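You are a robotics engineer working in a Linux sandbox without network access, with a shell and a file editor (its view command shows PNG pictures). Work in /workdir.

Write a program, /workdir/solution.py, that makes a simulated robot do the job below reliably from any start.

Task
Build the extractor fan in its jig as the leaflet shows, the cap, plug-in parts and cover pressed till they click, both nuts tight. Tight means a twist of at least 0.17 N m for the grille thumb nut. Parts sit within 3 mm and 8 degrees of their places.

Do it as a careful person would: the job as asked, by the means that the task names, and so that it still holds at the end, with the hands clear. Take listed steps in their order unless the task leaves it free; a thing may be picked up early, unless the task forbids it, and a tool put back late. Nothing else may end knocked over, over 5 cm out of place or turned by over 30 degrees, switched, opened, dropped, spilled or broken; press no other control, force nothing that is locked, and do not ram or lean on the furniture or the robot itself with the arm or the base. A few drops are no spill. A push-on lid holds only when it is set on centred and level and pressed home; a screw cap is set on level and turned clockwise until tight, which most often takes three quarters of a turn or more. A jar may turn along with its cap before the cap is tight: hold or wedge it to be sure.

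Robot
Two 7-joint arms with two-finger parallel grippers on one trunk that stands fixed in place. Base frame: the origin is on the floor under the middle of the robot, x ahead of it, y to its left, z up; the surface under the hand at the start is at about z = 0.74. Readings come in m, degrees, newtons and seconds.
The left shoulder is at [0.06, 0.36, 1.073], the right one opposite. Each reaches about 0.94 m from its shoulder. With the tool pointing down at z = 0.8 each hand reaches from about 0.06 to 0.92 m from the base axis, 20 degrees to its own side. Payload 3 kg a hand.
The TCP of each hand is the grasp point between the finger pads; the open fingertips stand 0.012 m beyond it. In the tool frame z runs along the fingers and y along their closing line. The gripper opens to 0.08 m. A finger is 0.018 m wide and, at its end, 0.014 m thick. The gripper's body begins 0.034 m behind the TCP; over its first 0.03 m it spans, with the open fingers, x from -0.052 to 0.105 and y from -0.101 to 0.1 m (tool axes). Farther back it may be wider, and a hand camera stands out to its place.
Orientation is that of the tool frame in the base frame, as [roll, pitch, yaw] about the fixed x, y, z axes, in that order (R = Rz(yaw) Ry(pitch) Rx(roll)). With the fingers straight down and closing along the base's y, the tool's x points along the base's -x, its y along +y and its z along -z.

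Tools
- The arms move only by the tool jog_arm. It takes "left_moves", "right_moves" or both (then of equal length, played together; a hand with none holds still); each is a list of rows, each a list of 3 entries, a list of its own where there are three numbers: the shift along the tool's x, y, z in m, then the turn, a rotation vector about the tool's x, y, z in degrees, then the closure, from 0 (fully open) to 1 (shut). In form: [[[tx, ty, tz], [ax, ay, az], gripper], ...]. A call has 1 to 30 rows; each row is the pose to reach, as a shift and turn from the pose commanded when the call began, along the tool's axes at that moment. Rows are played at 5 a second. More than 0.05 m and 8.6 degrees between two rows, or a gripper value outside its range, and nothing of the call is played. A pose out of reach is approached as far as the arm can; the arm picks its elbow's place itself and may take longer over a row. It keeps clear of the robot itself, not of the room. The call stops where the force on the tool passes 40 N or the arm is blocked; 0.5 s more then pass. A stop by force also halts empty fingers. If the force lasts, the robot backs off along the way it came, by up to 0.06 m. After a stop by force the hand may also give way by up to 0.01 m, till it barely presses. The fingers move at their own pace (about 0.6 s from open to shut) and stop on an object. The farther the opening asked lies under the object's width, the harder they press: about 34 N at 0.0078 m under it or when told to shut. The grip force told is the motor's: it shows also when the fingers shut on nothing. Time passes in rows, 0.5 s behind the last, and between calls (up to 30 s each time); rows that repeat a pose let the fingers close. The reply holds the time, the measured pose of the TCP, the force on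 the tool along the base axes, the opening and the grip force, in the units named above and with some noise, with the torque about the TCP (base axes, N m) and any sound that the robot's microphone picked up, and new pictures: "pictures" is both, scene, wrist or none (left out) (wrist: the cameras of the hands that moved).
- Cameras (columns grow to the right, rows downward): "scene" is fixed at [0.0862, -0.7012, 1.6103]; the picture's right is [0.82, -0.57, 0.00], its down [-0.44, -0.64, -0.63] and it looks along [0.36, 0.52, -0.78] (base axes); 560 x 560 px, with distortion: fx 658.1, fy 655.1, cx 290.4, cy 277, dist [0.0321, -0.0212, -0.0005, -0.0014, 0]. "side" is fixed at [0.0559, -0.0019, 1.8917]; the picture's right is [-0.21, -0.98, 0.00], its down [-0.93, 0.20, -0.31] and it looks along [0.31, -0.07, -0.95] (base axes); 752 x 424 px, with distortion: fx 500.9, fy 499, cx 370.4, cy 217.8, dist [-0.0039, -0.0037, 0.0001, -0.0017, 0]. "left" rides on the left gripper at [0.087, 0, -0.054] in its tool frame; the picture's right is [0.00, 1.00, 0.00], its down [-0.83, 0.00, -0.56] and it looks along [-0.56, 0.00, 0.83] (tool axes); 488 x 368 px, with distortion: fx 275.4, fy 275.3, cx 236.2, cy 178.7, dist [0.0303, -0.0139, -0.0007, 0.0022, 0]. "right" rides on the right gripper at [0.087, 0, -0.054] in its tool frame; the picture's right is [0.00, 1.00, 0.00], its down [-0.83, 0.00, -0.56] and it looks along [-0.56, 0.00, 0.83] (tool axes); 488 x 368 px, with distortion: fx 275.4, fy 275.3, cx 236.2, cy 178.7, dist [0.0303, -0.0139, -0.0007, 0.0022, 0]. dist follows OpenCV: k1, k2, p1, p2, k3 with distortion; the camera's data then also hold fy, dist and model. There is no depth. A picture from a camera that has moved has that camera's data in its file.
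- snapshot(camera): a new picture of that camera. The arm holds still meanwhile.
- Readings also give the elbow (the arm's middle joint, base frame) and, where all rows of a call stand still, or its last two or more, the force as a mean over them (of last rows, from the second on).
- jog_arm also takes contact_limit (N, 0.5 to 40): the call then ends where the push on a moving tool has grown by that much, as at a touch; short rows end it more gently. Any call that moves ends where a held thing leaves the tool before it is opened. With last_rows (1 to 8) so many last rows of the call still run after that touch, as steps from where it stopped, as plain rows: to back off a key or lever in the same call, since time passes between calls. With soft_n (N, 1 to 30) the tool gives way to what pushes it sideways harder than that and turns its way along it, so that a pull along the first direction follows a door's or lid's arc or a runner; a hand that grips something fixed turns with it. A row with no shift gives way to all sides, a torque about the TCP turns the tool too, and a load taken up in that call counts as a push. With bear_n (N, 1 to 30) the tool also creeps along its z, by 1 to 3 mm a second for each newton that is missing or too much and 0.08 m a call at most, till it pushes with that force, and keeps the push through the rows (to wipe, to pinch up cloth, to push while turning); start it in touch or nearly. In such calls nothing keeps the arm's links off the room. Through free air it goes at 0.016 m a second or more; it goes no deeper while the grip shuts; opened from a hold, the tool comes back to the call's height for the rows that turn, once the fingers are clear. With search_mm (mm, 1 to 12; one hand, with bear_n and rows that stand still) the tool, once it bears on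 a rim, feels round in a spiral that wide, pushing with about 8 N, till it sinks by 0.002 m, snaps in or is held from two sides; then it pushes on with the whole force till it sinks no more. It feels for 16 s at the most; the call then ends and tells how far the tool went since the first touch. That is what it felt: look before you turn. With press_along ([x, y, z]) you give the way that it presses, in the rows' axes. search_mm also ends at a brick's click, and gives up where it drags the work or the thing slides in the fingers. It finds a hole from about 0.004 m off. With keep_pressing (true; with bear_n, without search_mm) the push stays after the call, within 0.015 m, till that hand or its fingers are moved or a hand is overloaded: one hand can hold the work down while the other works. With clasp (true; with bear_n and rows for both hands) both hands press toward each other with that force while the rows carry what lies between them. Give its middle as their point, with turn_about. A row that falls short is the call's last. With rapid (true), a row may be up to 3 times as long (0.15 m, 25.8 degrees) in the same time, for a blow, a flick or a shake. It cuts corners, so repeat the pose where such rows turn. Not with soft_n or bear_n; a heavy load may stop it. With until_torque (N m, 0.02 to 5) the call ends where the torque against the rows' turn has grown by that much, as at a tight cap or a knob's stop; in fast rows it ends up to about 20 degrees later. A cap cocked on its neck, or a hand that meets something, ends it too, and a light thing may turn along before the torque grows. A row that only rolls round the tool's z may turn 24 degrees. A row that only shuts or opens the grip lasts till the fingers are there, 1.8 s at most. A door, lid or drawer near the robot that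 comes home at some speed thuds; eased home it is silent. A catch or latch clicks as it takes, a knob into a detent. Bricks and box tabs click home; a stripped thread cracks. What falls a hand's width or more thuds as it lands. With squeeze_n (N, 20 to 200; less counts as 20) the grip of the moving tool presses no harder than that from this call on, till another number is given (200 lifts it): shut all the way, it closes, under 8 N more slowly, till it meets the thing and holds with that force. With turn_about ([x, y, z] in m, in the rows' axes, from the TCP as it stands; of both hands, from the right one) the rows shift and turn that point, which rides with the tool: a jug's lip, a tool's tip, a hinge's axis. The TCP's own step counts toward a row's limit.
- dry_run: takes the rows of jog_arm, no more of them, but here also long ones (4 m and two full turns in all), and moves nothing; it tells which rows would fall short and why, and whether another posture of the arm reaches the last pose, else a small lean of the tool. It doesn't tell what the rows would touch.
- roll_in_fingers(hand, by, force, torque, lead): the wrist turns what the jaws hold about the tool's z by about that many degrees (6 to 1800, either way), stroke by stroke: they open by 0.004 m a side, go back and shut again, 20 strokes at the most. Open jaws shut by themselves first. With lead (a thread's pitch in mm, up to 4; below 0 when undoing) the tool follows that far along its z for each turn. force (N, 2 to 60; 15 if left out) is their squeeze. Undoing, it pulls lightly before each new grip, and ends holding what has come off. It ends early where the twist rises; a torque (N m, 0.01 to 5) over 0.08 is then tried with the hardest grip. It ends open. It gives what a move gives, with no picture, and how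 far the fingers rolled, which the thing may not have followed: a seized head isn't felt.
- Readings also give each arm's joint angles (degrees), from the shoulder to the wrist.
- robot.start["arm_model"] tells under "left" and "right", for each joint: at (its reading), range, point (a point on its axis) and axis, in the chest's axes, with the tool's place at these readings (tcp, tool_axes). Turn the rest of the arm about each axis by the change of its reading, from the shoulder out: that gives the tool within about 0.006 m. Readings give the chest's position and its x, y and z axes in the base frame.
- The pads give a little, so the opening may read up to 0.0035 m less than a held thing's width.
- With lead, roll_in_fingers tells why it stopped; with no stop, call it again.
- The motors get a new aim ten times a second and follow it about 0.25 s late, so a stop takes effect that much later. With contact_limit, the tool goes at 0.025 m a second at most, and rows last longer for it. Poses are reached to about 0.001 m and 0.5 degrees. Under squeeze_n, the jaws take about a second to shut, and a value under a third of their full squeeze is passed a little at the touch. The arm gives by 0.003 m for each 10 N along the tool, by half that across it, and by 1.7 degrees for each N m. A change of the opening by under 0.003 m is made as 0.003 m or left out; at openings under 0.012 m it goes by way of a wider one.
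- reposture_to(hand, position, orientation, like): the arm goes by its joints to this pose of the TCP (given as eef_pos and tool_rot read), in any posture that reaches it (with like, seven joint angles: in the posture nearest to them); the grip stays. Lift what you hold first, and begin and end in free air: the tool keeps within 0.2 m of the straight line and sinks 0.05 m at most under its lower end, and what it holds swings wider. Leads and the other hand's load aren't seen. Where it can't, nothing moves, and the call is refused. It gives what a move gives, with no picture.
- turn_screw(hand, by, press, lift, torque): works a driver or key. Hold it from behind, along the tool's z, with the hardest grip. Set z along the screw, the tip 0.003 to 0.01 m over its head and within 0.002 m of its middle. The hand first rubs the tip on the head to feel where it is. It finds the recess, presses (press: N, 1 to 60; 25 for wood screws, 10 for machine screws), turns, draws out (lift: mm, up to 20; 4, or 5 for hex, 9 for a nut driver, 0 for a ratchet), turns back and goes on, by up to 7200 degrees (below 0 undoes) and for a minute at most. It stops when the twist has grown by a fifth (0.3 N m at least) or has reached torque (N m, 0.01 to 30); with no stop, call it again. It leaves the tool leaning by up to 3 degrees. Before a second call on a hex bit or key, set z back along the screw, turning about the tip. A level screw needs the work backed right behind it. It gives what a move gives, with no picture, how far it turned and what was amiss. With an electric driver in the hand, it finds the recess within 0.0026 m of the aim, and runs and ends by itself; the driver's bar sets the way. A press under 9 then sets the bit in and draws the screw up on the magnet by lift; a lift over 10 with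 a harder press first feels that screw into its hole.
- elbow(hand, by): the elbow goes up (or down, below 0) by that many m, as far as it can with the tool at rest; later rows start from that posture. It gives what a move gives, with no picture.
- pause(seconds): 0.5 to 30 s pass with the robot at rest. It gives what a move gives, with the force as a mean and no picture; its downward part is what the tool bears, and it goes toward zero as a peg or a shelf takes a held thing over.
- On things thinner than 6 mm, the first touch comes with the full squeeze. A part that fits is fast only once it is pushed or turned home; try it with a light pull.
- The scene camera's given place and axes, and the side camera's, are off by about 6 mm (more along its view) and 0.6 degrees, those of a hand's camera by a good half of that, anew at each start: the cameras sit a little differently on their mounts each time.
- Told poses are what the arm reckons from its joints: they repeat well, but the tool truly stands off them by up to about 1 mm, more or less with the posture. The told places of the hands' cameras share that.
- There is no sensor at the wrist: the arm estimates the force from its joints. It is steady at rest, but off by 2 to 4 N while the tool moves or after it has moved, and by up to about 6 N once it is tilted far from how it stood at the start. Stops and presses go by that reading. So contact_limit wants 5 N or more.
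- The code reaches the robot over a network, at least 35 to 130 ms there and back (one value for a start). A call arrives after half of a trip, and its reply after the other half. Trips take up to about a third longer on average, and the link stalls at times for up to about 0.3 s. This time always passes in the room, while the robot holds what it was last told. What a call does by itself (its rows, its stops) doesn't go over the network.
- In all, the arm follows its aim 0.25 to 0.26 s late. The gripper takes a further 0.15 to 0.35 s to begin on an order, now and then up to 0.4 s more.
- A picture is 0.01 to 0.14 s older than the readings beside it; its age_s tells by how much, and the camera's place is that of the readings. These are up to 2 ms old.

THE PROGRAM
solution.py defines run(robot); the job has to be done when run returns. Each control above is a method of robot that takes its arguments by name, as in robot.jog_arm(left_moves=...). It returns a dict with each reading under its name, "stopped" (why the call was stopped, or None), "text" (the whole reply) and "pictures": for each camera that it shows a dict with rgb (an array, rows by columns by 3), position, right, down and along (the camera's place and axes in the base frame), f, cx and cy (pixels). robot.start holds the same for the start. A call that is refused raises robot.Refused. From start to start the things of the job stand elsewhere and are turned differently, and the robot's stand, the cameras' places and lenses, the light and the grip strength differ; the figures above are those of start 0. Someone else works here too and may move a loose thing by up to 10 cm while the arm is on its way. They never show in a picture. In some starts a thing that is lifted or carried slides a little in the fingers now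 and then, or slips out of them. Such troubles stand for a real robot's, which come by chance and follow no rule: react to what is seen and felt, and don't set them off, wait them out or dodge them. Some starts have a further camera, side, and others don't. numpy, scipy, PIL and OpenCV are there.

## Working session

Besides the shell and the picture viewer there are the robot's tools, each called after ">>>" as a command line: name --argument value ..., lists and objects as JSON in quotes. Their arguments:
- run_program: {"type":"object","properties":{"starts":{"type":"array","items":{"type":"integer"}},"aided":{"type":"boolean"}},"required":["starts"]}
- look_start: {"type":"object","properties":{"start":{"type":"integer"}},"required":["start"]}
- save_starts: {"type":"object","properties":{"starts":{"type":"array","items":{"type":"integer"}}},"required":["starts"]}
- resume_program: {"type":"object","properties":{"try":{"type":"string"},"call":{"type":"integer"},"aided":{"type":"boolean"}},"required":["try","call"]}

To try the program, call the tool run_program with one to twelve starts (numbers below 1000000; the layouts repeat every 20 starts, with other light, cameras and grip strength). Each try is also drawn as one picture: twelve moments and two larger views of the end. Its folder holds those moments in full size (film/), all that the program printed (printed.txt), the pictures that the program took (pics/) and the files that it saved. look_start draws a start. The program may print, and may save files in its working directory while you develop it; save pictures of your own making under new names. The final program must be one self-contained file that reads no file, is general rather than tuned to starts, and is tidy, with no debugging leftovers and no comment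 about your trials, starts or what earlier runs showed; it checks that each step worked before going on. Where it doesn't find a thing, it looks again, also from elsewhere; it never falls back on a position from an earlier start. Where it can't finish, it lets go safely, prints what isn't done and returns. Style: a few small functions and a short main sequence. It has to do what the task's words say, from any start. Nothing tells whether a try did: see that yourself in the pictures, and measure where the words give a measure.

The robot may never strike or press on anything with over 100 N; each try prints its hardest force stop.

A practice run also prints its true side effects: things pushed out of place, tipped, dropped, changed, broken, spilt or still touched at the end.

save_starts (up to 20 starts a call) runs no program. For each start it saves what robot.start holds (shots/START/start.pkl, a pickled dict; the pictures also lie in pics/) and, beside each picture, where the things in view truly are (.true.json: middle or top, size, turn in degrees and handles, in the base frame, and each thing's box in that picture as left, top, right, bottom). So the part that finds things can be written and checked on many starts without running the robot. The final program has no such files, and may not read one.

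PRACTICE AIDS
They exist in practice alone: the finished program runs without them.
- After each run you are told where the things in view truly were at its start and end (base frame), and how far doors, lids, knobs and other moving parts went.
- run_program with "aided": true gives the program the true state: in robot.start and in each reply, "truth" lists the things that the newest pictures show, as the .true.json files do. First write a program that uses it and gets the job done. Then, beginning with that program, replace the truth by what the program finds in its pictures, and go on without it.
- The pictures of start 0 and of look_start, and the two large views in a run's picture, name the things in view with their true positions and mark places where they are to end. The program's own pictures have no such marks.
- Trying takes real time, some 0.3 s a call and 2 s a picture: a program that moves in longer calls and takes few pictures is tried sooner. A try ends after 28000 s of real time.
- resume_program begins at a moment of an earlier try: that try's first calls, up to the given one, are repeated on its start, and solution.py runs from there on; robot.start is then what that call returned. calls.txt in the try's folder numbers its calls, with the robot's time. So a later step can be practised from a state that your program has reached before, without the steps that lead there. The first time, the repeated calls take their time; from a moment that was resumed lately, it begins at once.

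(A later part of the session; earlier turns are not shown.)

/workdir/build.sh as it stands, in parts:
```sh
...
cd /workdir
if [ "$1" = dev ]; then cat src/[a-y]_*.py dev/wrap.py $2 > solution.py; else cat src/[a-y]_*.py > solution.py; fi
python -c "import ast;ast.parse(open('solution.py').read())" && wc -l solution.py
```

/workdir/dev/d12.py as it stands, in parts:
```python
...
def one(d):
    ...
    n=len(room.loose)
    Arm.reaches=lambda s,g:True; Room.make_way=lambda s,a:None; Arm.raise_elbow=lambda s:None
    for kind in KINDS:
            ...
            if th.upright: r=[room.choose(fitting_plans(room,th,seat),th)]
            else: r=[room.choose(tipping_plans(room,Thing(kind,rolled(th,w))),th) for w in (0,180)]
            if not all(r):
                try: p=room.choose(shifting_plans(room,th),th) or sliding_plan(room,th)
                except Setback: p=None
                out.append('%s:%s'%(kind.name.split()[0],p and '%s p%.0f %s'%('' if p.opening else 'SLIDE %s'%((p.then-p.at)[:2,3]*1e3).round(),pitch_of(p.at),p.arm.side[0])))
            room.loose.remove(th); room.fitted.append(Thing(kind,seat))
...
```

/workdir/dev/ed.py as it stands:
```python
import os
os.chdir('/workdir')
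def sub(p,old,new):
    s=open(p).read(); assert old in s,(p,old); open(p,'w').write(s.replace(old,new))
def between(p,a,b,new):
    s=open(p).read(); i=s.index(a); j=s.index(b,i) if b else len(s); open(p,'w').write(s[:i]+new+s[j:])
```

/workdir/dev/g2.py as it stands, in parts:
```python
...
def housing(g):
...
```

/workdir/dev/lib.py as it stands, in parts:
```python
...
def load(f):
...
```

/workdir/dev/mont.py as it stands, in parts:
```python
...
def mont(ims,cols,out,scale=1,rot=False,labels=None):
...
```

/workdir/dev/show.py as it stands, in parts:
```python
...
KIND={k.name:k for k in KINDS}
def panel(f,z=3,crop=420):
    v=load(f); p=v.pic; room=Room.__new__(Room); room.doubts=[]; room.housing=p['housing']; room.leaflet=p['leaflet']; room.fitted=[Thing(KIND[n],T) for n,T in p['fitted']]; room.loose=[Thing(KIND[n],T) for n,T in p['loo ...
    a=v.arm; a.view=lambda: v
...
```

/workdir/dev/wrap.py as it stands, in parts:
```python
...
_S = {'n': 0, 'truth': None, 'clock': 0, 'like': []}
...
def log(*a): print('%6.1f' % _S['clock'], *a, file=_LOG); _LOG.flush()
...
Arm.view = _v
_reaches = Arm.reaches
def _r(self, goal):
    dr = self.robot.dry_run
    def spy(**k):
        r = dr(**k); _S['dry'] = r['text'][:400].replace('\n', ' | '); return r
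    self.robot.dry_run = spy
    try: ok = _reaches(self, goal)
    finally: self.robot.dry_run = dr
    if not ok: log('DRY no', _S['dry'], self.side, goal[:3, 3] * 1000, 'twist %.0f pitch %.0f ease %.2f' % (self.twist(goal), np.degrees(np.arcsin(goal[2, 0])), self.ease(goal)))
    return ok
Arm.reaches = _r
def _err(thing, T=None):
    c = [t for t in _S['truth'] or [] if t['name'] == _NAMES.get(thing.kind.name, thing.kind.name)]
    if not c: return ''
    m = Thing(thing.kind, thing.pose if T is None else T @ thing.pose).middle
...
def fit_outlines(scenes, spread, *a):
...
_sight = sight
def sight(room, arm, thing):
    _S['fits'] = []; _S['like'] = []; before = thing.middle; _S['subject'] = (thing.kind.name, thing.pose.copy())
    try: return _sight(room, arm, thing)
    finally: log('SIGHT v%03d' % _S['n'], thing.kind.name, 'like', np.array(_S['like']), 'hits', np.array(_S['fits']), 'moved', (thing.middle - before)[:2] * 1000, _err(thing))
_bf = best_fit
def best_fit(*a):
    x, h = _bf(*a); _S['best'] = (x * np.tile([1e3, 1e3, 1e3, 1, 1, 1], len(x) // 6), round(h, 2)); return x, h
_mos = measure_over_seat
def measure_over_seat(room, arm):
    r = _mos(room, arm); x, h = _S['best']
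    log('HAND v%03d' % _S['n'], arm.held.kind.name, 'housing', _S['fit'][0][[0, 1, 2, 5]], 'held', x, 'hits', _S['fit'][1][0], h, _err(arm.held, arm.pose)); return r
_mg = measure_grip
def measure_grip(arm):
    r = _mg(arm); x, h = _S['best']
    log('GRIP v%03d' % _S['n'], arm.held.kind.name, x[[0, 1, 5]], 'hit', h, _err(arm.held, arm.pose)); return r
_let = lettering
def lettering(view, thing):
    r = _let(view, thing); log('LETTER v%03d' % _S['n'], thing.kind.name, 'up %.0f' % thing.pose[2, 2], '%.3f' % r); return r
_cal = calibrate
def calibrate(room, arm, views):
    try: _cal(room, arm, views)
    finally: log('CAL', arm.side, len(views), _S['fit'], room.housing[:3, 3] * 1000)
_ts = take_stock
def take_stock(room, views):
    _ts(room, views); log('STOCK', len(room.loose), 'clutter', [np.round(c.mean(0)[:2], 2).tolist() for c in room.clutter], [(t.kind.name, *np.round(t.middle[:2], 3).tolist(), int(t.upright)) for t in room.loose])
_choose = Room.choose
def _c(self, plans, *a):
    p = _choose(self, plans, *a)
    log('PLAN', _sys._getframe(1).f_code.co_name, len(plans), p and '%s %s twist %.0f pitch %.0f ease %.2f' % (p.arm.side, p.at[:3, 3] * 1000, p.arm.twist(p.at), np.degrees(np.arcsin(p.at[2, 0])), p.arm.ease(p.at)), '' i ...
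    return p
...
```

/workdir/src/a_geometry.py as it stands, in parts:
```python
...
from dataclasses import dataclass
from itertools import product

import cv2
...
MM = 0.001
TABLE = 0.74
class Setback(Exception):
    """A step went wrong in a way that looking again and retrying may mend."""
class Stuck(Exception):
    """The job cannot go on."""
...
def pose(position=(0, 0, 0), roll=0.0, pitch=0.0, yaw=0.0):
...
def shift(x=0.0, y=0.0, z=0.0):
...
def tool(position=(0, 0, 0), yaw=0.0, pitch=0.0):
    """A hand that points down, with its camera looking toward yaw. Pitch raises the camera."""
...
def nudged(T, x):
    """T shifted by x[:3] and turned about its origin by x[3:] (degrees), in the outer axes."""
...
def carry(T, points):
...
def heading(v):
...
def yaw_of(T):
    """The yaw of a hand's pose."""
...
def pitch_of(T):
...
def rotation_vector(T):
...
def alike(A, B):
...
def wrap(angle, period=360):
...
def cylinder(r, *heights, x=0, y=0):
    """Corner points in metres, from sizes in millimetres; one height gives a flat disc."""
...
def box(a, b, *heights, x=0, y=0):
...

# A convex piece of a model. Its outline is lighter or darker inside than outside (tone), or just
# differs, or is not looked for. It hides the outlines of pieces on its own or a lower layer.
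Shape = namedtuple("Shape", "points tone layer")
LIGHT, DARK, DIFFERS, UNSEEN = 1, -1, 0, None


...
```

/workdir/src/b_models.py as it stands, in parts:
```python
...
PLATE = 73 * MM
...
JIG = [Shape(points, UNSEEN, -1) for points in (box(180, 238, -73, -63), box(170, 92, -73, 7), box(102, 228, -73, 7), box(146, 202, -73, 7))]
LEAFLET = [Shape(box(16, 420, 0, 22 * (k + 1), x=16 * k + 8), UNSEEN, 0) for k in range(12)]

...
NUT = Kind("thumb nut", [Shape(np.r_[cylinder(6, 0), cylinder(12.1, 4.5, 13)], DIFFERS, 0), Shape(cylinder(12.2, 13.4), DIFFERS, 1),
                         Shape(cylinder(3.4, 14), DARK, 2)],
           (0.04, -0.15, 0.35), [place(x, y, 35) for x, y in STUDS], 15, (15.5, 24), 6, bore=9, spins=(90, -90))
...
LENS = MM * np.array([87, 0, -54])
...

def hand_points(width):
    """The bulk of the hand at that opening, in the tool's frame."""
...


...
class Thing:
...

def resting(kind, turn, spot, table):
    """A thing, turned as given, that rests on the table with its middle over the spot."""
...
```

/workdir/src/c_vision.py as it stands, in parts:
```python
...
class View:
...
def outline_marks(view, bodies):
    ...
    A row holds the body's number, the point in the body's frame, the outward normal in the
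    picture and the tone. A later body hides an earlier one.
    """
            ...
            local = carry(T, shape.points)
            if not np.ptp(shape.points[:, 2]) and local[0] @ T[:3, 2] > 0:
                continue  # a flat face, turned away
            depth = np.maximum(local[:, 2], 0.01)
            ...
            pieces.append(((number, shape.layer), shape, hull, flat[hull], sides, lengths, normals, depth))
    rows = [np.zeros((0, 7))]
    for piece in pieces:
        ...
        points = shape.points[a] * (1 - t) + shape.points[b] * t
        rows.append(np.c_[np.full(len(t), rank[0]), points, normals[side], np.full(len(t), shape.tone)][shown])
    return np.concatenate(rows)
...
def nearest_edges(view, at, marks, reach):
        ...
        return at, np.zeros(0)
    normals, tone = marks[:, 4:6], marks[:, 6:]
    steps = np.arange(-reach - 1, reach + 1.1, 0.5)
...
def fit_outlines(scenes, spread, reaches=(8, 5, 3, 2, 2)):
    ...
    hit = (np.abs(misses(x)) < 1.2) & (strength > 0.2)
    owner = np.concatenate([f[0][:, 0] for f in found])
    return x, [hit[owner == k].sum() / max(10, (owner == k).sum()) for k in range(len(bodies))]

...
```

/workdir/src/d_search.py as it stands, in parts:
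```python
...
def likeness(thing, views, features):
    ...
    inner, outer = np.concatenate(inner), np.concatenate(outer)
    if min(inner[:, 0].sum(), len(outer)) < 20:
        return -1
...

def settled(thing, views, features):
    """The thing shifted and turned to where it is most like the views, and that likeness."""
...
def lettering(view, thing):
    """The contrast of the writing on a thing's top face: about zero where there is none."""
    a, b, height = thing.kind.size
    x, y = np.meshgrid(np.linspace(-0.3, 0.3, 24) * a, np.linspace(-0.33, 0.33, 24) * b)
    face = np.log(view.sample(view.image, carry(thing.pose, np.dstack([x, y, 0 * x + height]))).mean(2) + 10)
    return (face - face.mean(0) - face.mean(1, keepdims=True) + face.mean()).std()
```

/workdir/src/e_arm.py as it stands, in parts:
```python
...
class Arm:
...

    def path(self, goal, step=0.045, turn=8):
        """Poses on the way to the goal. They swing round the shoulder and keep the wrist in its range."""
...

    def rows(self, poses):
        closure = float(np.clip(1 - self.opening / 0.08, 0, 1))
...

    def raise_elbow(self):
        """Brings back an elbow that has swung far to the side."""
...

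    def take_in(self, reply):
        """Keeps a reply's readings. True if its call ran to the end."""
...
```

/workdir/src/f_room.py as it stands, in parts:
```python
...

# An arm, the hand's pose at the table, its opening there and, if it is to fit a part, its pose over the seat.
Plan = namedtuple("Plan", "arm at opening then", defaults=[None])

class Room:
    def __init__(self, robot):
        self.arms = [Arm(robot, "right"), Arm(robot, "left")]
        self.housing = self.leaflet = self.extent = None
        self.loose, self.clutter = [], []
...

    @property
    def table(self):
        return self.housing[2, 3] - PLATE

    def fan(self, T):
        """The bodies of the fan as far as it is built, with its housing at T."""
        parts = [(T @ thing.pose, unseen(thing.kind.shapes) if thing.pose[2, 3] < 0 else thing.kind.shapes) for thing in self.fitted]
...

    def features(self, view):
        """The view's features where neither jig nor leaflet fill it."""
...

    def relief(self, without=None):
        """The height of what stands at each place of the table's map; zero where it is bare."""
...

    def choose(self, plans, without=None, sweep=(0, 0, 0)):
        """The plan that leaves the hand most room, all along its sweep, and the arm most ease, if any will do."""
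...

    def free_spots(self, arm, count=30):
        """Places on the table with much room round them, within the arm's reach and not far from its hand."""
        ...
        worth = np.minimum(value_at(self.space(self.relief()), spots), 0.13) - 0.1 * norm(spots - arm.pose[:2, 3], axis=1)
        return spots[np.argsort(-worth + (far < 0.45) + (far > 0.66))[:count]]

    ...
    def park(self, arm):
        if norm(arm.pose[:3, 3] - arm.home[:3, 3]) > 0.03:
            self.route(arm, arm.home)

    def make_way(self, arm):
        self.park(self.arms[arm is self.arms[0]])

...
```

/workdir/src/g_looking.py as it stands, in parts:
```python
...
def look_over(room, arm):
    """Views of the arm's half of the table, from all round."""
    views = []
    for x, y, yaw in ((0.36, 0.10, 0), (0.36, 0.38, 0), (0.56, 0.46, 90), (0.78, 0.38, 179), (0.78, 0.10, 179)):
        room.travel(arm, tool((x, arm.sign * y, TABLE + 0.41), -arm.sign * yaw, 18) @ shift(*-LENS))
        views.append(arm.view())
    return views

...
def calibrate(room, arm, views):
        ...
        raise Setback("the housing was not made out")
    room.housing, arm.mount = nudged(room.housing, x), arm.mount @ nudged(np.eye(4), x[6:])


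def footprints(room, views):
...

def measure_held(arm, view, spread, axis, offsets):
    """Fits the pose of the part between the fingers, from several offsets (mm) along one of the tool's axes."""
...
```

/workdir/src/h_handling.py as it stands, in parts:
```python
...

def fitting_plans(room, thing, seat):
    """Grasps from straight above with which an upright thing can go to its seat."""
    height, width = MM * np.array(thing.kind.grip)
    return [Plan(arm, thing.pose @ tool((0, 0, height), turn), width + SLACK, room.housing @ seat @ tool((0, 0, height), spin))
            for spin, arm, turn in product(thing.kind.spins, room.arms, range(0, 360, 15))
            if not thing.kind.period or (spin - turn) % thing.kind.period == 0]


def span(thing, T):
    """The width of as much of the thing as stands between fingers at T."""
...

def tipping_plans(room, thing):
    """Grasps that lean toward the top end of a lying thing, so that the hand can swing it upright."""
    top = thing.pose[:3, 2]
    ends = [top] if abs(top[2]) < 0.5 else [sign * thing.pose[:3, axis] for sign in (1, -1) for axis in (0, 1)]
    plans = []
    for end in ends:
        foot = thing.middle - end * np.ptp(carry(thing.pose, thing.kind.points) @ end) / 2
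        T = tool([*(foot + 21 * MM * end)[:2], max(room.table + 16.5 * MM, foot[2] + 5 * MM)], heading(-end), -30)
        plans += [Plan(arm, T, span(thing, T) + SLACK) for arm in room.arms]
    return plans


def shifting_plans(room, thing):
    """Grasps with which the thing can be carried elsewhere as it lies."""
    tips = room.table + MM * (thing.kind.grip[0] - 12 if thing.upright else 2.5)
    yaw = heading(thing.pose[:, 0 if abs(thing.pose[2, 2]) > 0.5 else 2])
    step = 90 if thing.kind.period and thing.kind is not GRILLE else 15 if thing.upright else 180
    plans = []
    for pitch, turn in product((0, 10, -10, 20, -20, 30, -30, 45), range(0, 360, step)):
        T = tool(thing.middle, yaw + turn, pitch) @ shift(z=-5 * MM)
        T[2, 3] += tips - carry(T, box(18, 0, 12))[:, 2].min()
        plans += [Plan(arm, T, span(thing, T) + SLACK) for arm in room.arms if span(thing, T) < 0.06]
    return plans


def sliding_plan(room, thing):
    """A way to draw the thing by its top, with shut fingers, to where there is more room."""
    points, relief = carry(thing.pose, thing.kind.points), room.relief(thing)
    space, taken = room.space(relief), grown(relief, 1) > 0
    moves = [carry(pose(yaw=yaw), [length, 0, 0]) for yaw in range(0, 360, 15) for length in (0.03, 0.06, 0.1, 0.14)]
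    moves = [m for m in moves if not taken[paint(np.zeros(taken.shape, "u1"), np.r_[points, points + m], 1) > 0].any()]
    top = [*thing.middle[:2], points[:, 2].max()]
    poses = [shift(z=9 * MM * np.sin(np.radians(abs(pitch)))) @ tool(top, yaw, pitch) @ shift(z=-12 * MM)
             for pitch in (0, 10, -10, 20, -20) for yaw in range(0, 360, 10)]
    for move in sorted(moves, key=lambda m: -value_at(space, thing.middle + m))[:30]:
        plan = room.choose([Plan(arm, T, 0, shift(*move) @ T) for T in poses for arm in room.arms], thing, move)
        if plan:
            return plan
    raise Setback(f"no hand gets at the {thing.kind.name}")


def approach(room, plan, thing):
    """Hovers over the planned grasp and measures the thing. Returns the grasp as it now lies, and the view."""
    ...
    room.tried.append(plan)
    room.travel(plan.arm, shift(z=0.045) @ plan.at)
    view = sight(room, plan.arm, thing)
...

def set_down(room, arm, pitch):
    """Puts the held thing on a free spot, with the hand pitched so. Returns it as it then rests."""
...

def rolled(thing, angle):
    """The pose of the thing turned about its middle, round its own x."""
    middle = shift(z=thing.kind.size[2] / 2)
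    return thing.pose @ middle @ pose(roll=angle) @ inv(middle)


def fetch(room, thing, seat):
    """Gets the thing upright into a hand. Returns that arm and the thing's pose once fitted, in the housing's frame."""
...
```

```bash
cd /workdir/dev && grep -H LETTER ../runs/024_*/log.txt | awk '$NF>0.03 && $NF<0.1' | cut -c13-80; cat > crop.py <<'E'
from show import *
def crop(run,n,size=110,z=3):
    v=load(glob.glob('../runs/%s/v%03d*'%(run,int(n)))[0]); p=v.pic
    n,T=p['subject'] if 'sight' in v.name else (p['held'][0],v.tool@p['held'][1])
    c=v.pixels(Thing(KIND[n],T).middle)
    return cv2.resize(cv2.getRectSubPix((255*(p['rgb']/255.)**.7).astype('u1'),(size,size),tuple(map(float,c))),None,fx=z,fy=z,interpolation=cv2.INTER_CUBIC)
if __name__=='__main__':
    size=int(sys.argv[1]); A=[a.split(':') for a in sys.argv[2:]]
    mont([crop(glob.glob('../runs/%s*%s'%(a[0],a[1]))[0][8:],a[2],size,300/size) for a in A],6,'v/a.png',1,True,[':'.join(a[1:]) for a in A])
E
python crop.py 110 $(grep -H LETTER ../runs/024_*/log.txt | awk '$NF>0.03 && $NF<0.1' | sed -E 's/.*024_start([0-9]+).*LETTER v([0-9]+).*/024:\1:\2/') 024:41:64 024:31:112 024:31:101 024:31:165 024:31:190 024:31:202 024:31:203 024:31:204 024:32:59 024:31:56
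```

```text
start32/log.txt: 423.1 LETTER v055 timer module up -0 0.050
start32/log.txt: 433.2 LETTER v056 timer module up 0 0.039
start32/log.txt: 546.9 LETTER v070 timer module up 0 0.037
start32/log.txt: 618.7 LETTER v082 timer module up -0 0.049
start32/log.txt: 630.3 LETTER v083 timer module up -0 0.036
start32/log.txt: 681.1 LETTER v088 timer module up 1 0.089
start33/log.txt:1517.6 LETTER v204 timer module up 1 0.057
start33/log.txt:1603.8 LETTER v215 timer module up 1 0.052
start41/log.txt: 316.1 LETTER v039 timer module up 1 0.099
```

View /workdir/dev/v/a.png

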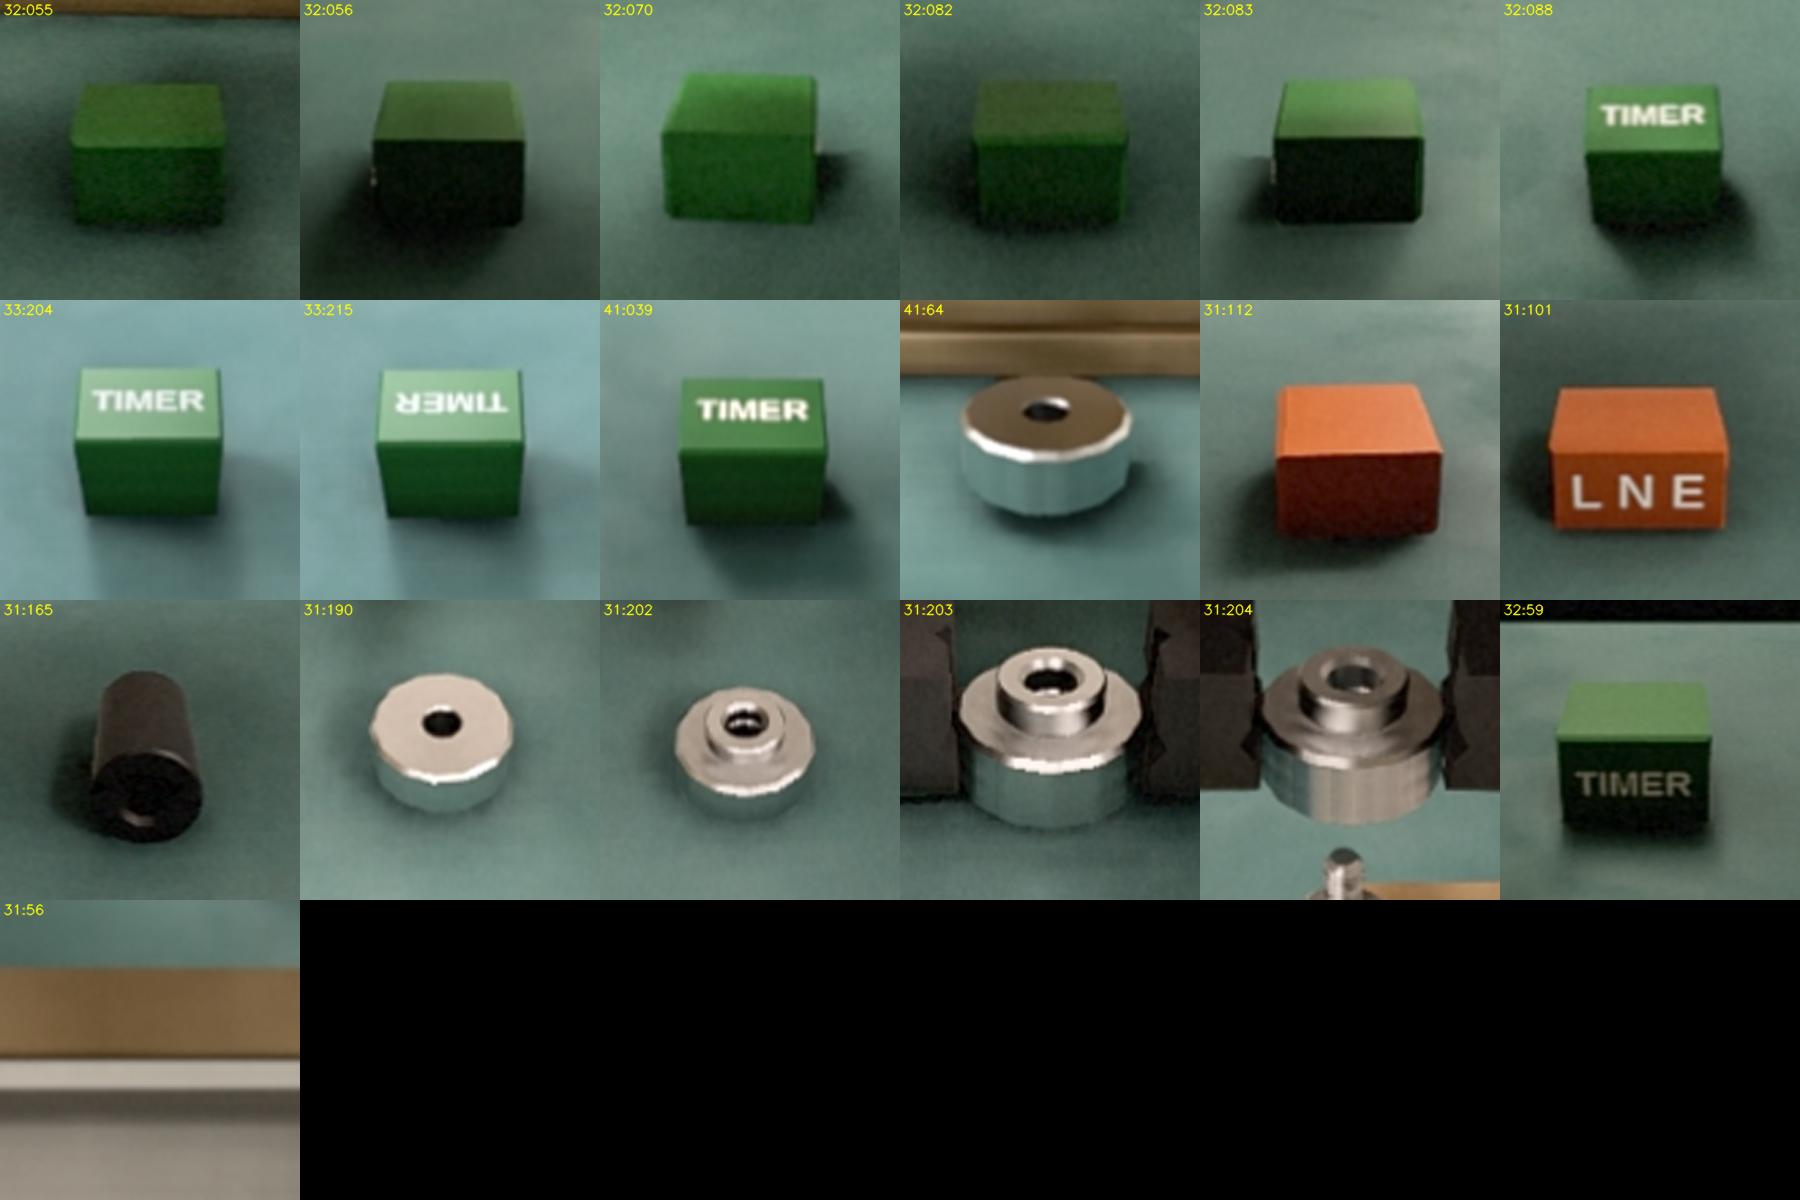

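```bash
cd /workdir && python - <<'E'
import sys; sys.path.insert(0,'/workdir/dev')
from ed import *
A,B,C,D,Ea,F,G,H,I=['src/'+n for n in 'a_geometry.py b_models.py c_vision.py d_search.py e_arm.py f_room.py g_looking.py h_handling.py i_fitting.py'.split()]
sub(A,"from itertools import product\n","from functools import lru_cache\nfrom itertools import product\n")
between(A,"# A convex piece","LIGHT, DARK",'''# A convex piece of a model. Its outline is lighter or darker inside than outside (tone), or just
# differs, or is not looked for. It hides the outlines of pieces on its own or a lower layer.
# A flat piece shows only from the side that it faces.
Shape = namedtuple("Shape", "points tone layer facing", defaults=[1])
''')
sub(B,"LEAFLET = [Shape(box(16, 420, 0, 22 * (k + 1), x=16 * k + 8), UNSEEN, 0) for k in range(12)]","LEAFLET = [Shape(box(6, 420, 0, 8.25 * (k + 1), x=6 * k + 3), UNSEEN, 0) for k in range(32)]")
sub(B,"""                         Shape(cylinder(3.4, 14), DARK, 2)],""","""                         Shape(cylinder(3.4, 14), DARK, 2), Shape(cylinder(12.2, 5), DIFFERS, 1, -1),
                         Shape(cylinder(6.1, 0), DIFFERS, 2, -1), Shape(cylinder(3.1, 0), DARK, 3, -1)],""")
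sub(B,"def hand_points(width):","@lru_cache\ndef hand_points(width):")
sub(B,"def resting(",'''def rolled(thing, angle):
    """The thing turned about its middle, round its own x."""
    middle = shift(z=thing.kind.size[2] / 2)
    return Thing(thing.kind, thing.pose @ middle @ pose(roll=angle) @ inv(middle))


def resting(''')
sub(B,"    @property\n    def points(self):\n        return np.concatenate([np.zeros((1, 3)), *(shape.points for shape in self.shapes)])\n\n    @property\n    def size","    @cached_property\n    def points(self):\n        return np.concatenate([np.zeros((1, 3)), *(shape.points for shape in self.shapes)])\n\n    @cached_property\n    def size")
sub(A,"from functools import lru_cache","from functools import cached_property, lru_cache")
sub(C,"local[0] @ T[:3, 2] > 0:\n                continue  # a flat face, turned away","local[0] @ T[:3, 2] * shape.facing > 0:\n                continue")
sub(C,"""    picture and the tone. A later body hides an earlier one.""","""    picture, the tone and a weight, by which small pieces count too. A later body hides an earlier one.""")
sub(C,"rows = [np.zeros((0, 7))]","rows = [np.zeros((0, 8))]")
sub(C,"        rows.append(np.c_[np.full(len(t), rank[0]), points, normals[side], np.full(len(t), shape.tone)][shown])",
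"        each = np.ones_like(t)\n        rows.append(np.c_[each * rank[0], points, normals[side], each * shape.tone, each * 25 / max(shown.sum(), 25)][shown])")
sub(C,"marks[:, 4:6], marks[:, 6:]","marks[:, 4:6], marks[:, 6:7]")
sub(C,"""    owner = np.concatenate([f[0][:, 0] for f in found])
    return x, [hit[owner == k].sum() / max(10, (owner == k).sum()) for k in range(len(bodies))]""",
"""    owner, weight = np.concatenate([f[0] for f in found])[:, [0, 7]].T
    return x, [weight[hit & (owner == k)].sum() / max(10, weight[owner == k].sum()) for k in range(len(bodies))]""")
between(D,"    if min(inner[:, 0].sum(), len(outer)) < 20:","def settled(",'''    if inner[:, 0].sum() < 20:
        return -1
    solid = inner[inner[:, 0] >= inner[:, 0].mean() - 1e-6, 1:]
    light = np.median(solid[:, 2])
    colour, own = np.median(solid[solid[:, 2] >= light, :2], 0), np.array(thing.kind.tint[:2])
    deeper = np.clip(colour @ own / (own @ own), 1, 2)  # colours are deeper from near by
    errors = np.abs([*colour - deeper * own, (light - thing.kind.tint[2]) * (norm(own) < 0.5)])
    return inner[:, 0].mean() - outer.sum() / max(len(outer), 20) - norm(np.maximum(errors - [0.15, 0.15, 0.4], 0) * [1, 1, 0.3])


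''')
sub(D,"    face = np.log(view.sample(view.image, carry(thing.pose, np.dstack([x, y, 0 * x + height]))).mean(2) + 10)","    face = view.sample(view.image, carry(thing.pose, np.dstack([x, y, 0 * x + height]))).mean(2)")
sub(D,"The contrast of the writing on a thing's top face: about zero where there is none.","The contrast of the writing on a thing's top face, in grey levels: next to nothing where there is none.")

between(Ea,"    def path(","    def rows(",'''    def path(self, goal, step=0.045, turn=8, start=None):
        """Poses on the way to the goal. They swing round the shoulder and keep the wrist in its range."""
        start, near = (self.aim, self.sign * (self.joints[6] + 45)) if start is None else (start, 0)
        a, b = start[:3, 3] - self.shoulder, goal[:3, 3] - self.shoulder
        swing, spin = heading(b) - heading(a), wrap(yaw_of(goal) - yaw_of(start))
        if abs(spin) > 15 or abs(swing) > 20:
            spin = swing + self.twist(goal) - self.twist(start, near)
        lean = rotation_vector(pose(yaw=-spin) @ goal @ inv(start))
        outward = carry(pose(yaw=-swing), b) - a
        length = np.hypot(norm(outward), np.radians(swing) * max(norm(a[:2]), norm(b[:2])))
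        count = int(max(length / step, (abs(spin) + norm(lean)) / turn)) + 1
        poses = []
        for t in np.arange(1, count + 1) / count:
            poses.append(pose(yaw=t * spin) @ nudged(start, np.r_[0, 0, 0, t * lean]))
            poses[-1][:3, 3] = self.shoulder + carry(pose(yaw=t * swing), a + t * outward)
        return poses

''')
between(Ea,"    def raise_elbow(","    def take_in(",'''    def reaches(self, goals):
        """Asks the robot whether the hand gets to each goal in turn, by way of points over them."""
        poses = []
        for goal in goals:
            over = shift(z=max(TABLE + 0.14 - goal[2, 3], 0.04)) @ goal
            poses += [*self.path(over, 0.12, 35, poses[-1] if poses else None), goal, over]
        try:
            return "every row is in reach" in self.robot.dry_run(**self.rows(poses))["text"]
        except self.robot.Refused:
            return False

    def untangle(self):
        """Where the hand is, in free air, takes up the posture that the arm had at the start."""
        with suppress(self.robot.Refused):
            self.take_in(self.robot.reposture_to(hand=self.side, like=list(self.robot.start[f"{self.side}_joint angles"]),
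                                                 position=list(self.reply[f"{self.side}_eef_pos"]), orientation=list(self.reply[f"{self.side}_tool_rot"])))
            self.aim = self.pose

''')
sub(Ea,"    @property\n    def points(self):",'''    @property
    def joints(self):
        return self.reply[f"{self.side}_joint angles"]

    @property
    def points(self):''')

sub(F,'''# An arm, the hand's pose at the table, its opening there and, if it is to fit a part, its pose over the seat.
Plan = namedtuple("Plan", "arm at opening then", defaults=[None])''','''HOVER = 0.045  # from so far over a grasp the hand has a near look

# An arm, the hand's pose at the table, its opening there, any poses that it must reach next, and what else speaks for it.
Plan = namedtuple("Plan", "arm at opening then bonus", defaults=[(), 0])''')
sub(F,"self.housing = self.leaflet = self.extent = None","self.housing = self.table = self.leaflet = self.extent = None")
sub(F,'''    @property
    def table(self):
        return self.housing[2, 3] - PLATE

''','')
between(F,"    def features(","    def relief(",'''    def features(self, view, *things):
        """The view's features where neither jig nor leaflet fill it, and where those things should be."""
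        features = view.features()
        fixed, spared = (np.any([view.mask(*body) for body in bodies], 0) for bodies in (self.fixtures(), [thing.body for thing in things]))
        features[fixed & ~spared] = np.nan
        return features

''')
between(F,"    def choose(","    def free_spots(",'''    def judge(self, without=None, sweep=(0, 0, 0)):
        """A function that rates plans by the arm's ease and by the room left to the hand, all along
        its sweep, and to its camera's view. It gives 0 for a plan that won't do."""
        relief = self.relief(without)
        steps = np.linspace((0, 0), sweep[:2], int(norm(sweep) / 0.004) + 1) / CELL
        relief = np.max([np.roll(relief, -step.round().astype(int), (1, 0)) for step in steps], 0)
        floors = np.array([np.maximum(grown(relief, margin / CELL) + margin, self.table + 0.5 * MM) for margin in MARGINS])

        def rate(plan):
            ease = min(plan.arm.ease(T) for T in (plan.at, *plan.then))
            if ease <= 0 or any(plan.arm is old.arm and alike(plan.at, old.at) for old in self.tried):
                return 0
            line_of_sight = np.linspace(plan.at[:3, 3], carry(plan.at, LENS) + [0, 0, HOVER], 16)[3:]
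            room = np.mean(overlap(floors, np.r_[carry(plan.at, hand_points(round(plan.opening, 3))), line_of_sight]) < 0)
            return room and min(ease, room) + 0.1 * (ease + room)

        return rate

    def choose(self, plans, without=None, sweep=(0, 0, 0)):
        """The best of the plans that the robot says it can reach, if any will do."""
        rated = [(rating + plan.bonus, plan) for rating, plan in zip(map(self.judge(without, sweep), plans), plans) if rating]
        for _, plan in sorted(rated, key=lambda r: -r[0])[:30]:
            self.make_way(plan.arm)
            if abs(plan.arm.joints[2]) > 50 and not plan.arm.held:
                self.park(plan.arm)
            if plan.arm.reaches([plan.at, *plan.then]):
                return plan
        return None

''')
sub(F,'''            self.route(arm, arm.home)
''','''            self.route(arm, arm.home)
            if abs(arm.joints[2]) > 25:
                arm.untangle()
''')
sub(F,"return spots[np.argsort(-worth + (far < 0.45) + (far > 0.66))[:count]]","return spots[np.argsort(-worth + (far < 0.45) + (far > 0.66))[:count]]")
sub(F,"def free_spots(self, arm, count=30):","def free_spots(self, arm, count=60):")

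sub(G,"    room.housing, arm.mount = nudged(room.housing, x), arm.mount @ nudged(np.eye(4), x[6:])\n","    room.housing, arm.mount = nudged(room.housing, x), arm.mount @ nudged(np.eye(4), x[6:])\n    room.table = (room.housing[2, 3] - PLATE + TABLE) / 2\n")
sub(G,'''    """Views of the arm's half of the table, from all round."""
    views = []
''','''    """Views of the arm's half of the table, from all round."""
    views = []
    if abs(arm.joints[2]) > 50:
        room.make_way(arm)
        room.park(arm)
''')
between(G,"def sight(","def measure_held(",'''def sight(room, arm, thing):
    """Measures a thing on the table from near by, and checks which way up it rests. Returns the view."""
    view, kind = arm.view(), thing.kind
    seen = [view], [room.features(view, thing)]

    def fitted(guess, handicap=0):
        x, hits = fit_outlines(lambda x: [seen_from(view, [(nudged(guess.pose, x), kind.shapes)])],
                               [0.001, 0.001, 0, 0, 0, 3 * bool(kind.period or not guess.upright)], (5, 3, 2, 2))
        guess = Thing(kind, nudged(guess.pose, x))
        return hits[0] + max(likeness(guess, *seen), 0.15) - handicap, guess

    near, score = settled(thing, *seen)
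    fits = [fitted(thing), fitted(near)]
    if score < 0.65:
        fits += [fitted(best_guess(kind, attitude, near.middle, room.table, *seen)[0], 0.1) for attitude in attitudes(kind)]
    if kind in (MOTOR, CAP, CAPACITOR, NUT):
        over = rolled(max(fits, key=lambda fit: fit[0])[1], 180)
        fits += [fitted(over, 0.1), fitted(settled(over, *seen)[0], 0.1)]
    score, best = max(fits, key=lambda fit: fit[0])
    if score < 0.9:
        room.doubts.append(thing)
        raise Setback(f"the {kind.name} is not where it was")
    thing.pose = best.pose
    return view


''')

between(H,"def fitting_plans(","def span(",'''def fitting_plans(room, thing, seat):
    """Grasps from straight above with which an upright thing can go to its seat."""
    height, width = MM * np.array(thing.kind.grip)
    return [Plan(arm, thing.pose @ tool((0, 0, height), turn), width + SLACK, [room.housing @ seat @ tool((0, 0, height), spin)], -0.02 * rank)
            for (rank, spin), arm, turn in product(enumerate(thing.kind.spins), room.arms, range(0, 360, 15))
            if not thing.kind.period or (spin - turn) % thing.kind.period == 0]


''')
between(H,"def tipping_plans(","def approach(",'''def tipping_plans(room, thing):
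    """Grasps that lean toward the top end of a thing, so that the hand can swing it a quarter turn up."""
    top = thing.pose[:3, 2]
    lying = abs(top[2]) < 0.5
    lead = 21 * MM if lying and thing.kind.size[2] > 0.02 else 16.5 * MM
    plans = []
    for end in [top] if lying else [sign * thing.pose[:3, axis] for sign in (1, -1) for axis in (0, 1)]:
        foot = thing.middle - end * np.ptp(carry(thing.pose, thing.kind.points) @ end) / 2
        T = tool([*(foot + lead * end)[:2], max(room.table + 16.5 * MM, foot[2] + 5 * MM)], heading(-end), -30)
        plans += [Plan(arm, T, span(thing, T) + SLACK) for arm in room.arms]
    return plans


def next_plans(room, thing, seat):
    return fitting_plans(room, thing, seat) if thing.upright else tipping_plans(room, thing)


def shifting_plans(room, thing, cramped):
    """Grasps with which the thing can be carried elsewhere as it lies. Cramped ones may be askew, high or off its middle."""
    kind = thing.kind
    tips = room.table + MM * (kind.grip[0] - 12 if thing.upright else 2.5)
    yaw = heading(thing.pose[:, 0 if abs(thing.pose[2, 2]) > 0.5 else 2])
    square = 90 if kind.lettered or kind is COVER else 15 if abs(thing.pose[2, 2]) > 0.5 else 180
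    variants = product((0, -8, 8, -16, 16, -24, 24), (0, 3 * MM), (0, -4 * MM, 4 * MM)) if cramped else [(0, 0, 0)]
    plans = []
    for (skew, rise, aside), pitch, turn in product(variants, (0, 10, -10, 20, -20, 30, -30, 45), range(0, 360, square)):
        if square > 15 or not skew:
            T = tool(thing.middle, yaw + turn + skew, pitch) @ shift(x=aside, z=-5 * MM)
            T[2, 3] += tips + rise - carry(T, box(18, 0, 12))[:, 2].min()
            bonus = -abs(pitch) / 600 - abs(skew) / 100 - 20 * (rise + abs(aside))
            plans += [Plan(arm, T, span(thing, T) + SLACK, (), bonus) for arm in room.arms if span(thing, T) < 0.06]
    return plans


def sliding_plan(room, thing):
    """A way to draw a flat thing by its top, with shut fingers, to where there is more room."""
    points, relief = carry(thing.pose, thing.kind.points), room.relief(thing)
    space, taken = room.space(relief), grown(relief, 1) > 0
    moves = [carry(pose(yaw=yaw), [length, 0, 0]) for yaw in range(0, 360, 15) for length in (0.03, 0.06, 0.1, 0.14)]
    moves = [m for m in moves if not taken[paint(np.zeros(taken.shape, "u1"), np.r_[points, points + m], 1) > 0].any()]
    top = [*thing.middle[:2], points[:, 2].max() + 12 * MM]
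    for move in sorted(moves, key=lambda m: -value_at(space, thing.middle + m))[:30 * (np.ptp(points, axis=0).argmin() == 2)]:
        plans = [Plan(arm, tool(top, yaw, pitch), 0, [tool(top + move, yaw, pitch)], -abs(pitch) / 30)
                 for pitch, yaw, arm in product((0, 10, -10), range(0, 360, 10), room.arms)]
        plan = room.choose(plans, thing, move)
        if plan:
            return plan
    return None


''')
sub(H,"room.travel(plan.arm, shift(z=0.045) @ plan.at)","room.travel(plan.arm, shift(z=HOVER) @ plan.at)")
between(H,"def set_down(",None,'''def set_down(room, arm, pitch, seat=None, ways=()):
    """Puts the held thing on a free spot, with the hand pitched so. Returns it as it then rests.

    The spot should leave room for the thing's next grasp on its way to the seat, whichever of the ways it proves to lie.
    """
    held, rate, plans = arm.held, room.judge(), []
    for (rank, spot), yaw in product(enumerate(room.free_spots(arm)), range(0, 360, 30)):
        thing = resting(held.kind, tool(yaw=yaw, pitch=pitch) @ held.pose, spot, room.table)
        plan = Plan(arm, thing.pose @ inv(held.pose), arm.width + SLACK)
        if rate(plan):
            prospects = [max(map(rate, tipping_plans(room, rolled(lie_flat(room, thing), way)))) for way in ways]
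            plans.append(plan._replace(bonus=np.mean(np.sqrt(prospects or [0])) * 3 - rank / 600))
    plan = room.choose(plans)
    if not plan:
        raise Stuck(f"there is no room to put the {held.kind.name} down")
    room.travel(arm, shift(z=0.015) @ plan.at)
    arm.feel(shift(z=-5 * MM) @ plan.at, 0.002)
    thing = lie_flat(room, Thing(held.kind, arm.pose @ held.pose))
    let_go(arm)
    arm.go(shift(z=0.03) @ arm.aim @ shift(z=-0.015), 0.015)
    room.loose.append(thing)
    return thing


def lie_flat(room, thing):
    """The thing as it comes to rest from a slight tilt."""
    up = max((sign * thing.pose[:3, axis] for sign in (1, -1) for axis in range(3)), key=lambda v: v[2])
    level = nudged(thing.pose, np.r_[0, 0, 0, np.cross(up, [0, 0, 1]) * np.degrees(1)])
    return resting(thing.kind, level, Thing(thing.kind, level).middle, room.table)


def slide(plan, thing, touch):
    """Bears lightly on the thing's top and draws it over the table."""
    arm, move = plan.arm, (plan.then[0] - plan.at)[:3, 3]
    arm.go(shift(z=0.01) @ touch)
    arm.feel(shift(z=-4 * MM) @ touch, 0.003)
    arm.play(arm.path(shift(*move) @ arm.aim, 0.007), bear_n=8, press_along=(-arm.aim[2, :3]).tolist())
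    arm.ease_off()
    thing.pose = shift(*(arm.pose - touch)[:2, 3]) @ thing.pose
    arm.go(shift(z=0.03) @ arm.aim, 0.015)


def upset(plan, grasp):
    """True if the near look has changed the grasp so much that it must be planned anew."""
    return norm(rotation_vector(grasp @ inv(plan.at))) > 15 or norm((grasp - plan.at)[:3, 3]) > 0.012


def move_aside(room, thing, ways):
    """Carries or draws the thing, as it lies, to where there is more room. Returns it as it then rests."""
    plan = (room.choose(shifting_plans(room, thing, False), thing) or room.choose(shifting_plans(room, thing, True), thing)
            or sliding_plan(room, thing))
    if not plan:
        raise Setback(f"no hand gets at the {thing.kind.name}")
    grasp, _ = approach(room, plan, thing)
    if upset(plan, grasp):
        return thing
    if not plan.opening:
        slide(plan, thing, grasp)
        return thing
    take(room, plan.arm, thing, grasp)
    return set_down(room, plan.arm, pitch_of(plan.at), [way for way in ways if not rolled(thing, way).upright])


def fetch(room, thing, seat):
    """Gets the thing upright into a hand. Returns that arm and the thing's pose once fitted, in the housing's frame."""
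    kind = thing.kind
    every_way = list(range(0, 360, 90 if kind.size[1] > 0.02 else 180)) if kind.lettered else [0]
    ways = every_way  # turns about its x that may bring its lettered end to its top
    for _ in range(14):
        for way in sorted(ways, key=lambda way: rolled(thing, way).pose[2, 2] < -0.5):
            trial = rolled(thing, way)
            plan = room.choose(fitting_plans(room, trial, seat) if trial.upright else tipping_plans(room, trial), thing)
            if plan:
                break
        else:
            thing = move_aside(room, thing, ways)
            continue
        thing.pose, ways = trial.pose, [(other - way) % 360 for other in ways]
        grasp, view = approach(room, plan, thing)
        if upset(plan, grasp):
            ways = every_way
        elif kind.lettered and thing.pose[2, 2] > -0.5 and not lettering(view, thing) > 4:
            ways = [other for other in ways if other] or every_way
        else:
            take(room, plan.arm, thing, grasp)
            if thing.upright:
                return plan.arm, inv(room.housing) @ plan.then[0] @ inv(grasp) @ thing.pose
            thing, ways = set_down(room, plan.arm, 52, [0] * (thing.pose[2, 2] < -0.5)), every_way
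    raise Setback(f"the {kind.name} could not be stood upright")
''')
sub(H,'''def next_plans(room, thing, seat):
    return fitting_plans(room, thing, seat) if thing.upright else tipping_plans(room, thing)


''','')
sub(H,"def set_down(room, arm, pitch, seat=None, ways=()):","def set_down(room, arm, pitch, ways=()):")
sub(H,"The spot should leave room for the thing's next grasp on its way to the seat, whichever of the ways it proves to lie.","If it is still to be tipped, the spot should leave room for that, whichever of the ways it proves to lie.")

between('dev/wrap.py',"_reaches = Arm.reaches","def _err(",'''_reaches = Arm.reaches
def _r(self, goals):
    dr = self.robot.dry_run; _S['dry'] = 'refused'
    def spy(**k):
        r = dr(**k); _S['dry'] = r['text'][:200].replace('\\n', ' | '); return r
    self.robot.dry_run = spy
    try: ok = _reaches(self, goals)
    finally: self.robot.dry_run = dr
    goal = goals[0]
    if not ok: log('DRY no', self.side, goal[:3, 3] * 1000, 'twist %.0f pitch %.0f ease %.2f' % (self.twist(goal), np.degrees(np.arcsin(goal[2, 0])), self.ease(goal)), _S['dry'])
    return ok
Arm.reaches = _r
''')
sub('dev/wrap.py',"'' if not p or p.then is None else 'then ease %.2f twist %.0f' % (p.arm.ease(p.then), p.arm.twist(p.then))","p and 'bonus %.2f' % p.bonus, '' if not p or not p.then else 'then ease %.2f twist %.0f' % (p.arm.ease(p.then[0]), p.arm.twist(p.then[0]))")
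sub('dev/wrap.py',"'moved', (thing.middle - before)[:2] * 1000,","'up %.0f' % thing.pose[2, 2], 'moved', (thing.middle - before)[:2] * 1000,")
sub('dev/show.py',"room.doubts=[];","room.doubts=[]; room.table=.74;")
sub('dev/d12.py',"Arm.raise_elbow=lambda s:None","Room.park=lambda s,a:None")
sub('dev/d12.py',"Thing(kind,rolled(th,w))","rolled(th,w)")
sub('dev/d12.py',"room.choose(shifting_plans(room,th),th) or sliding_plan(room,th)","room.choose(shifting_plans(room,th,False),th) or room.choose(shifting_plans(room,th,True),th) or sliding_plan(room,th)")
sub('dev/d12.py',"'' if p.opening else 'SLIDE %s'%((p.then-p.at)[:2,3]*1e3).round()","'b%.2f'%(p.bonus+abs(pitch_of(p.at))/600) if p.opening else 'SLIDE %s'%((p.then[0]-p.at)[:2,3]*1e3).round()")
E
./build.sh dev && cd dev && OMP_NUM_THREADS=1 python d12.py | sed 's/b-\?0.00 //g'
```

```text
1356 solution.py
0 13s n13 ['damp:b-0.16 p20 l', 'timer:p10 r', 'spacer:p-20 r']
21 13s n13 ['!!wiring cover err 7 yaw 9 up 1', 'damp:p-0 r', 'terminal:p45 r', 'wiring:SLIDE [26. 97.] p-0 l', 'thumb:p-30 r']
22 12s n13 ['damp:p10 l', 'timer:p-0 l', 'terminal:p30 r', 'capacitor:p20 l', 'thumb:p-20 r']
23 12s n13 ['impeller:p45 l', 'damp:p-0 l', 'terminal:b-0.16 p20 l', 'thumb:p20 r']
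24 11s n13 ['damp:p-0 r', 'terminal:p10 r']
25 12s n13 ['timer:p20 r']
26 11s n13 ['damp:p-0 l', 'terminal:p30 r']
27 11s n13 ['!!motor err 6 yaw 0 up 1', 'timer:p10 r', 'terminal:p-0 l']
28 11s n13 ['shaft:p-20 l', 'terminal:p30 r', 'wiring:b-0.08 p45 r']
29 11s n13 ['shaft:p20 r', 'damp:p-10 r', 'timer:p-30 r', 'terminal:p-0 r', 'capacitor:p-20 r']
10 11s n13 ['damp:p-0 l', 'timer:p-10 r', 'thumb:p30 r']
11 12s n13 ['damp:b-0.24 p-30 r', 'timer:p10 l', 'terminal:p-10 r']
12 12s n13 ['shaft:p20 r', 'damp:p10 r', 'timer:p-10 r', 'terminal:p-0 r', 'thumb:p-20 r']
13 12s n13 ['damp:p-0 r', 'timer:p-0 r', 'terminal:p30 l', 'thumb:b-0.06 p30 r']
14 11s n13 ['damp:p20 l', 'timer:p20 l', 'thumb:p-30 r', 'thumb:p-30 r']
15 12s n13 ['damp:p-0 r', 'terminal:p30 l', 'capacitor:p20 r']
16 12s n13 ['!!spacer err 650 yaw 0 up 1', 'damp:p-0 r', 'terminal:p-20 r', 'spacer:None', 'thumb:None']
17 11s n13 ['damp:p20 r', 'timer:p-0 r', 'terminal:p-0 r']
18 11s n13 ['timer:p-20 r', 'terminal:p10 r']
19 11s n13 ['terminal:p-0 r', 'spacer:p20 r']
```

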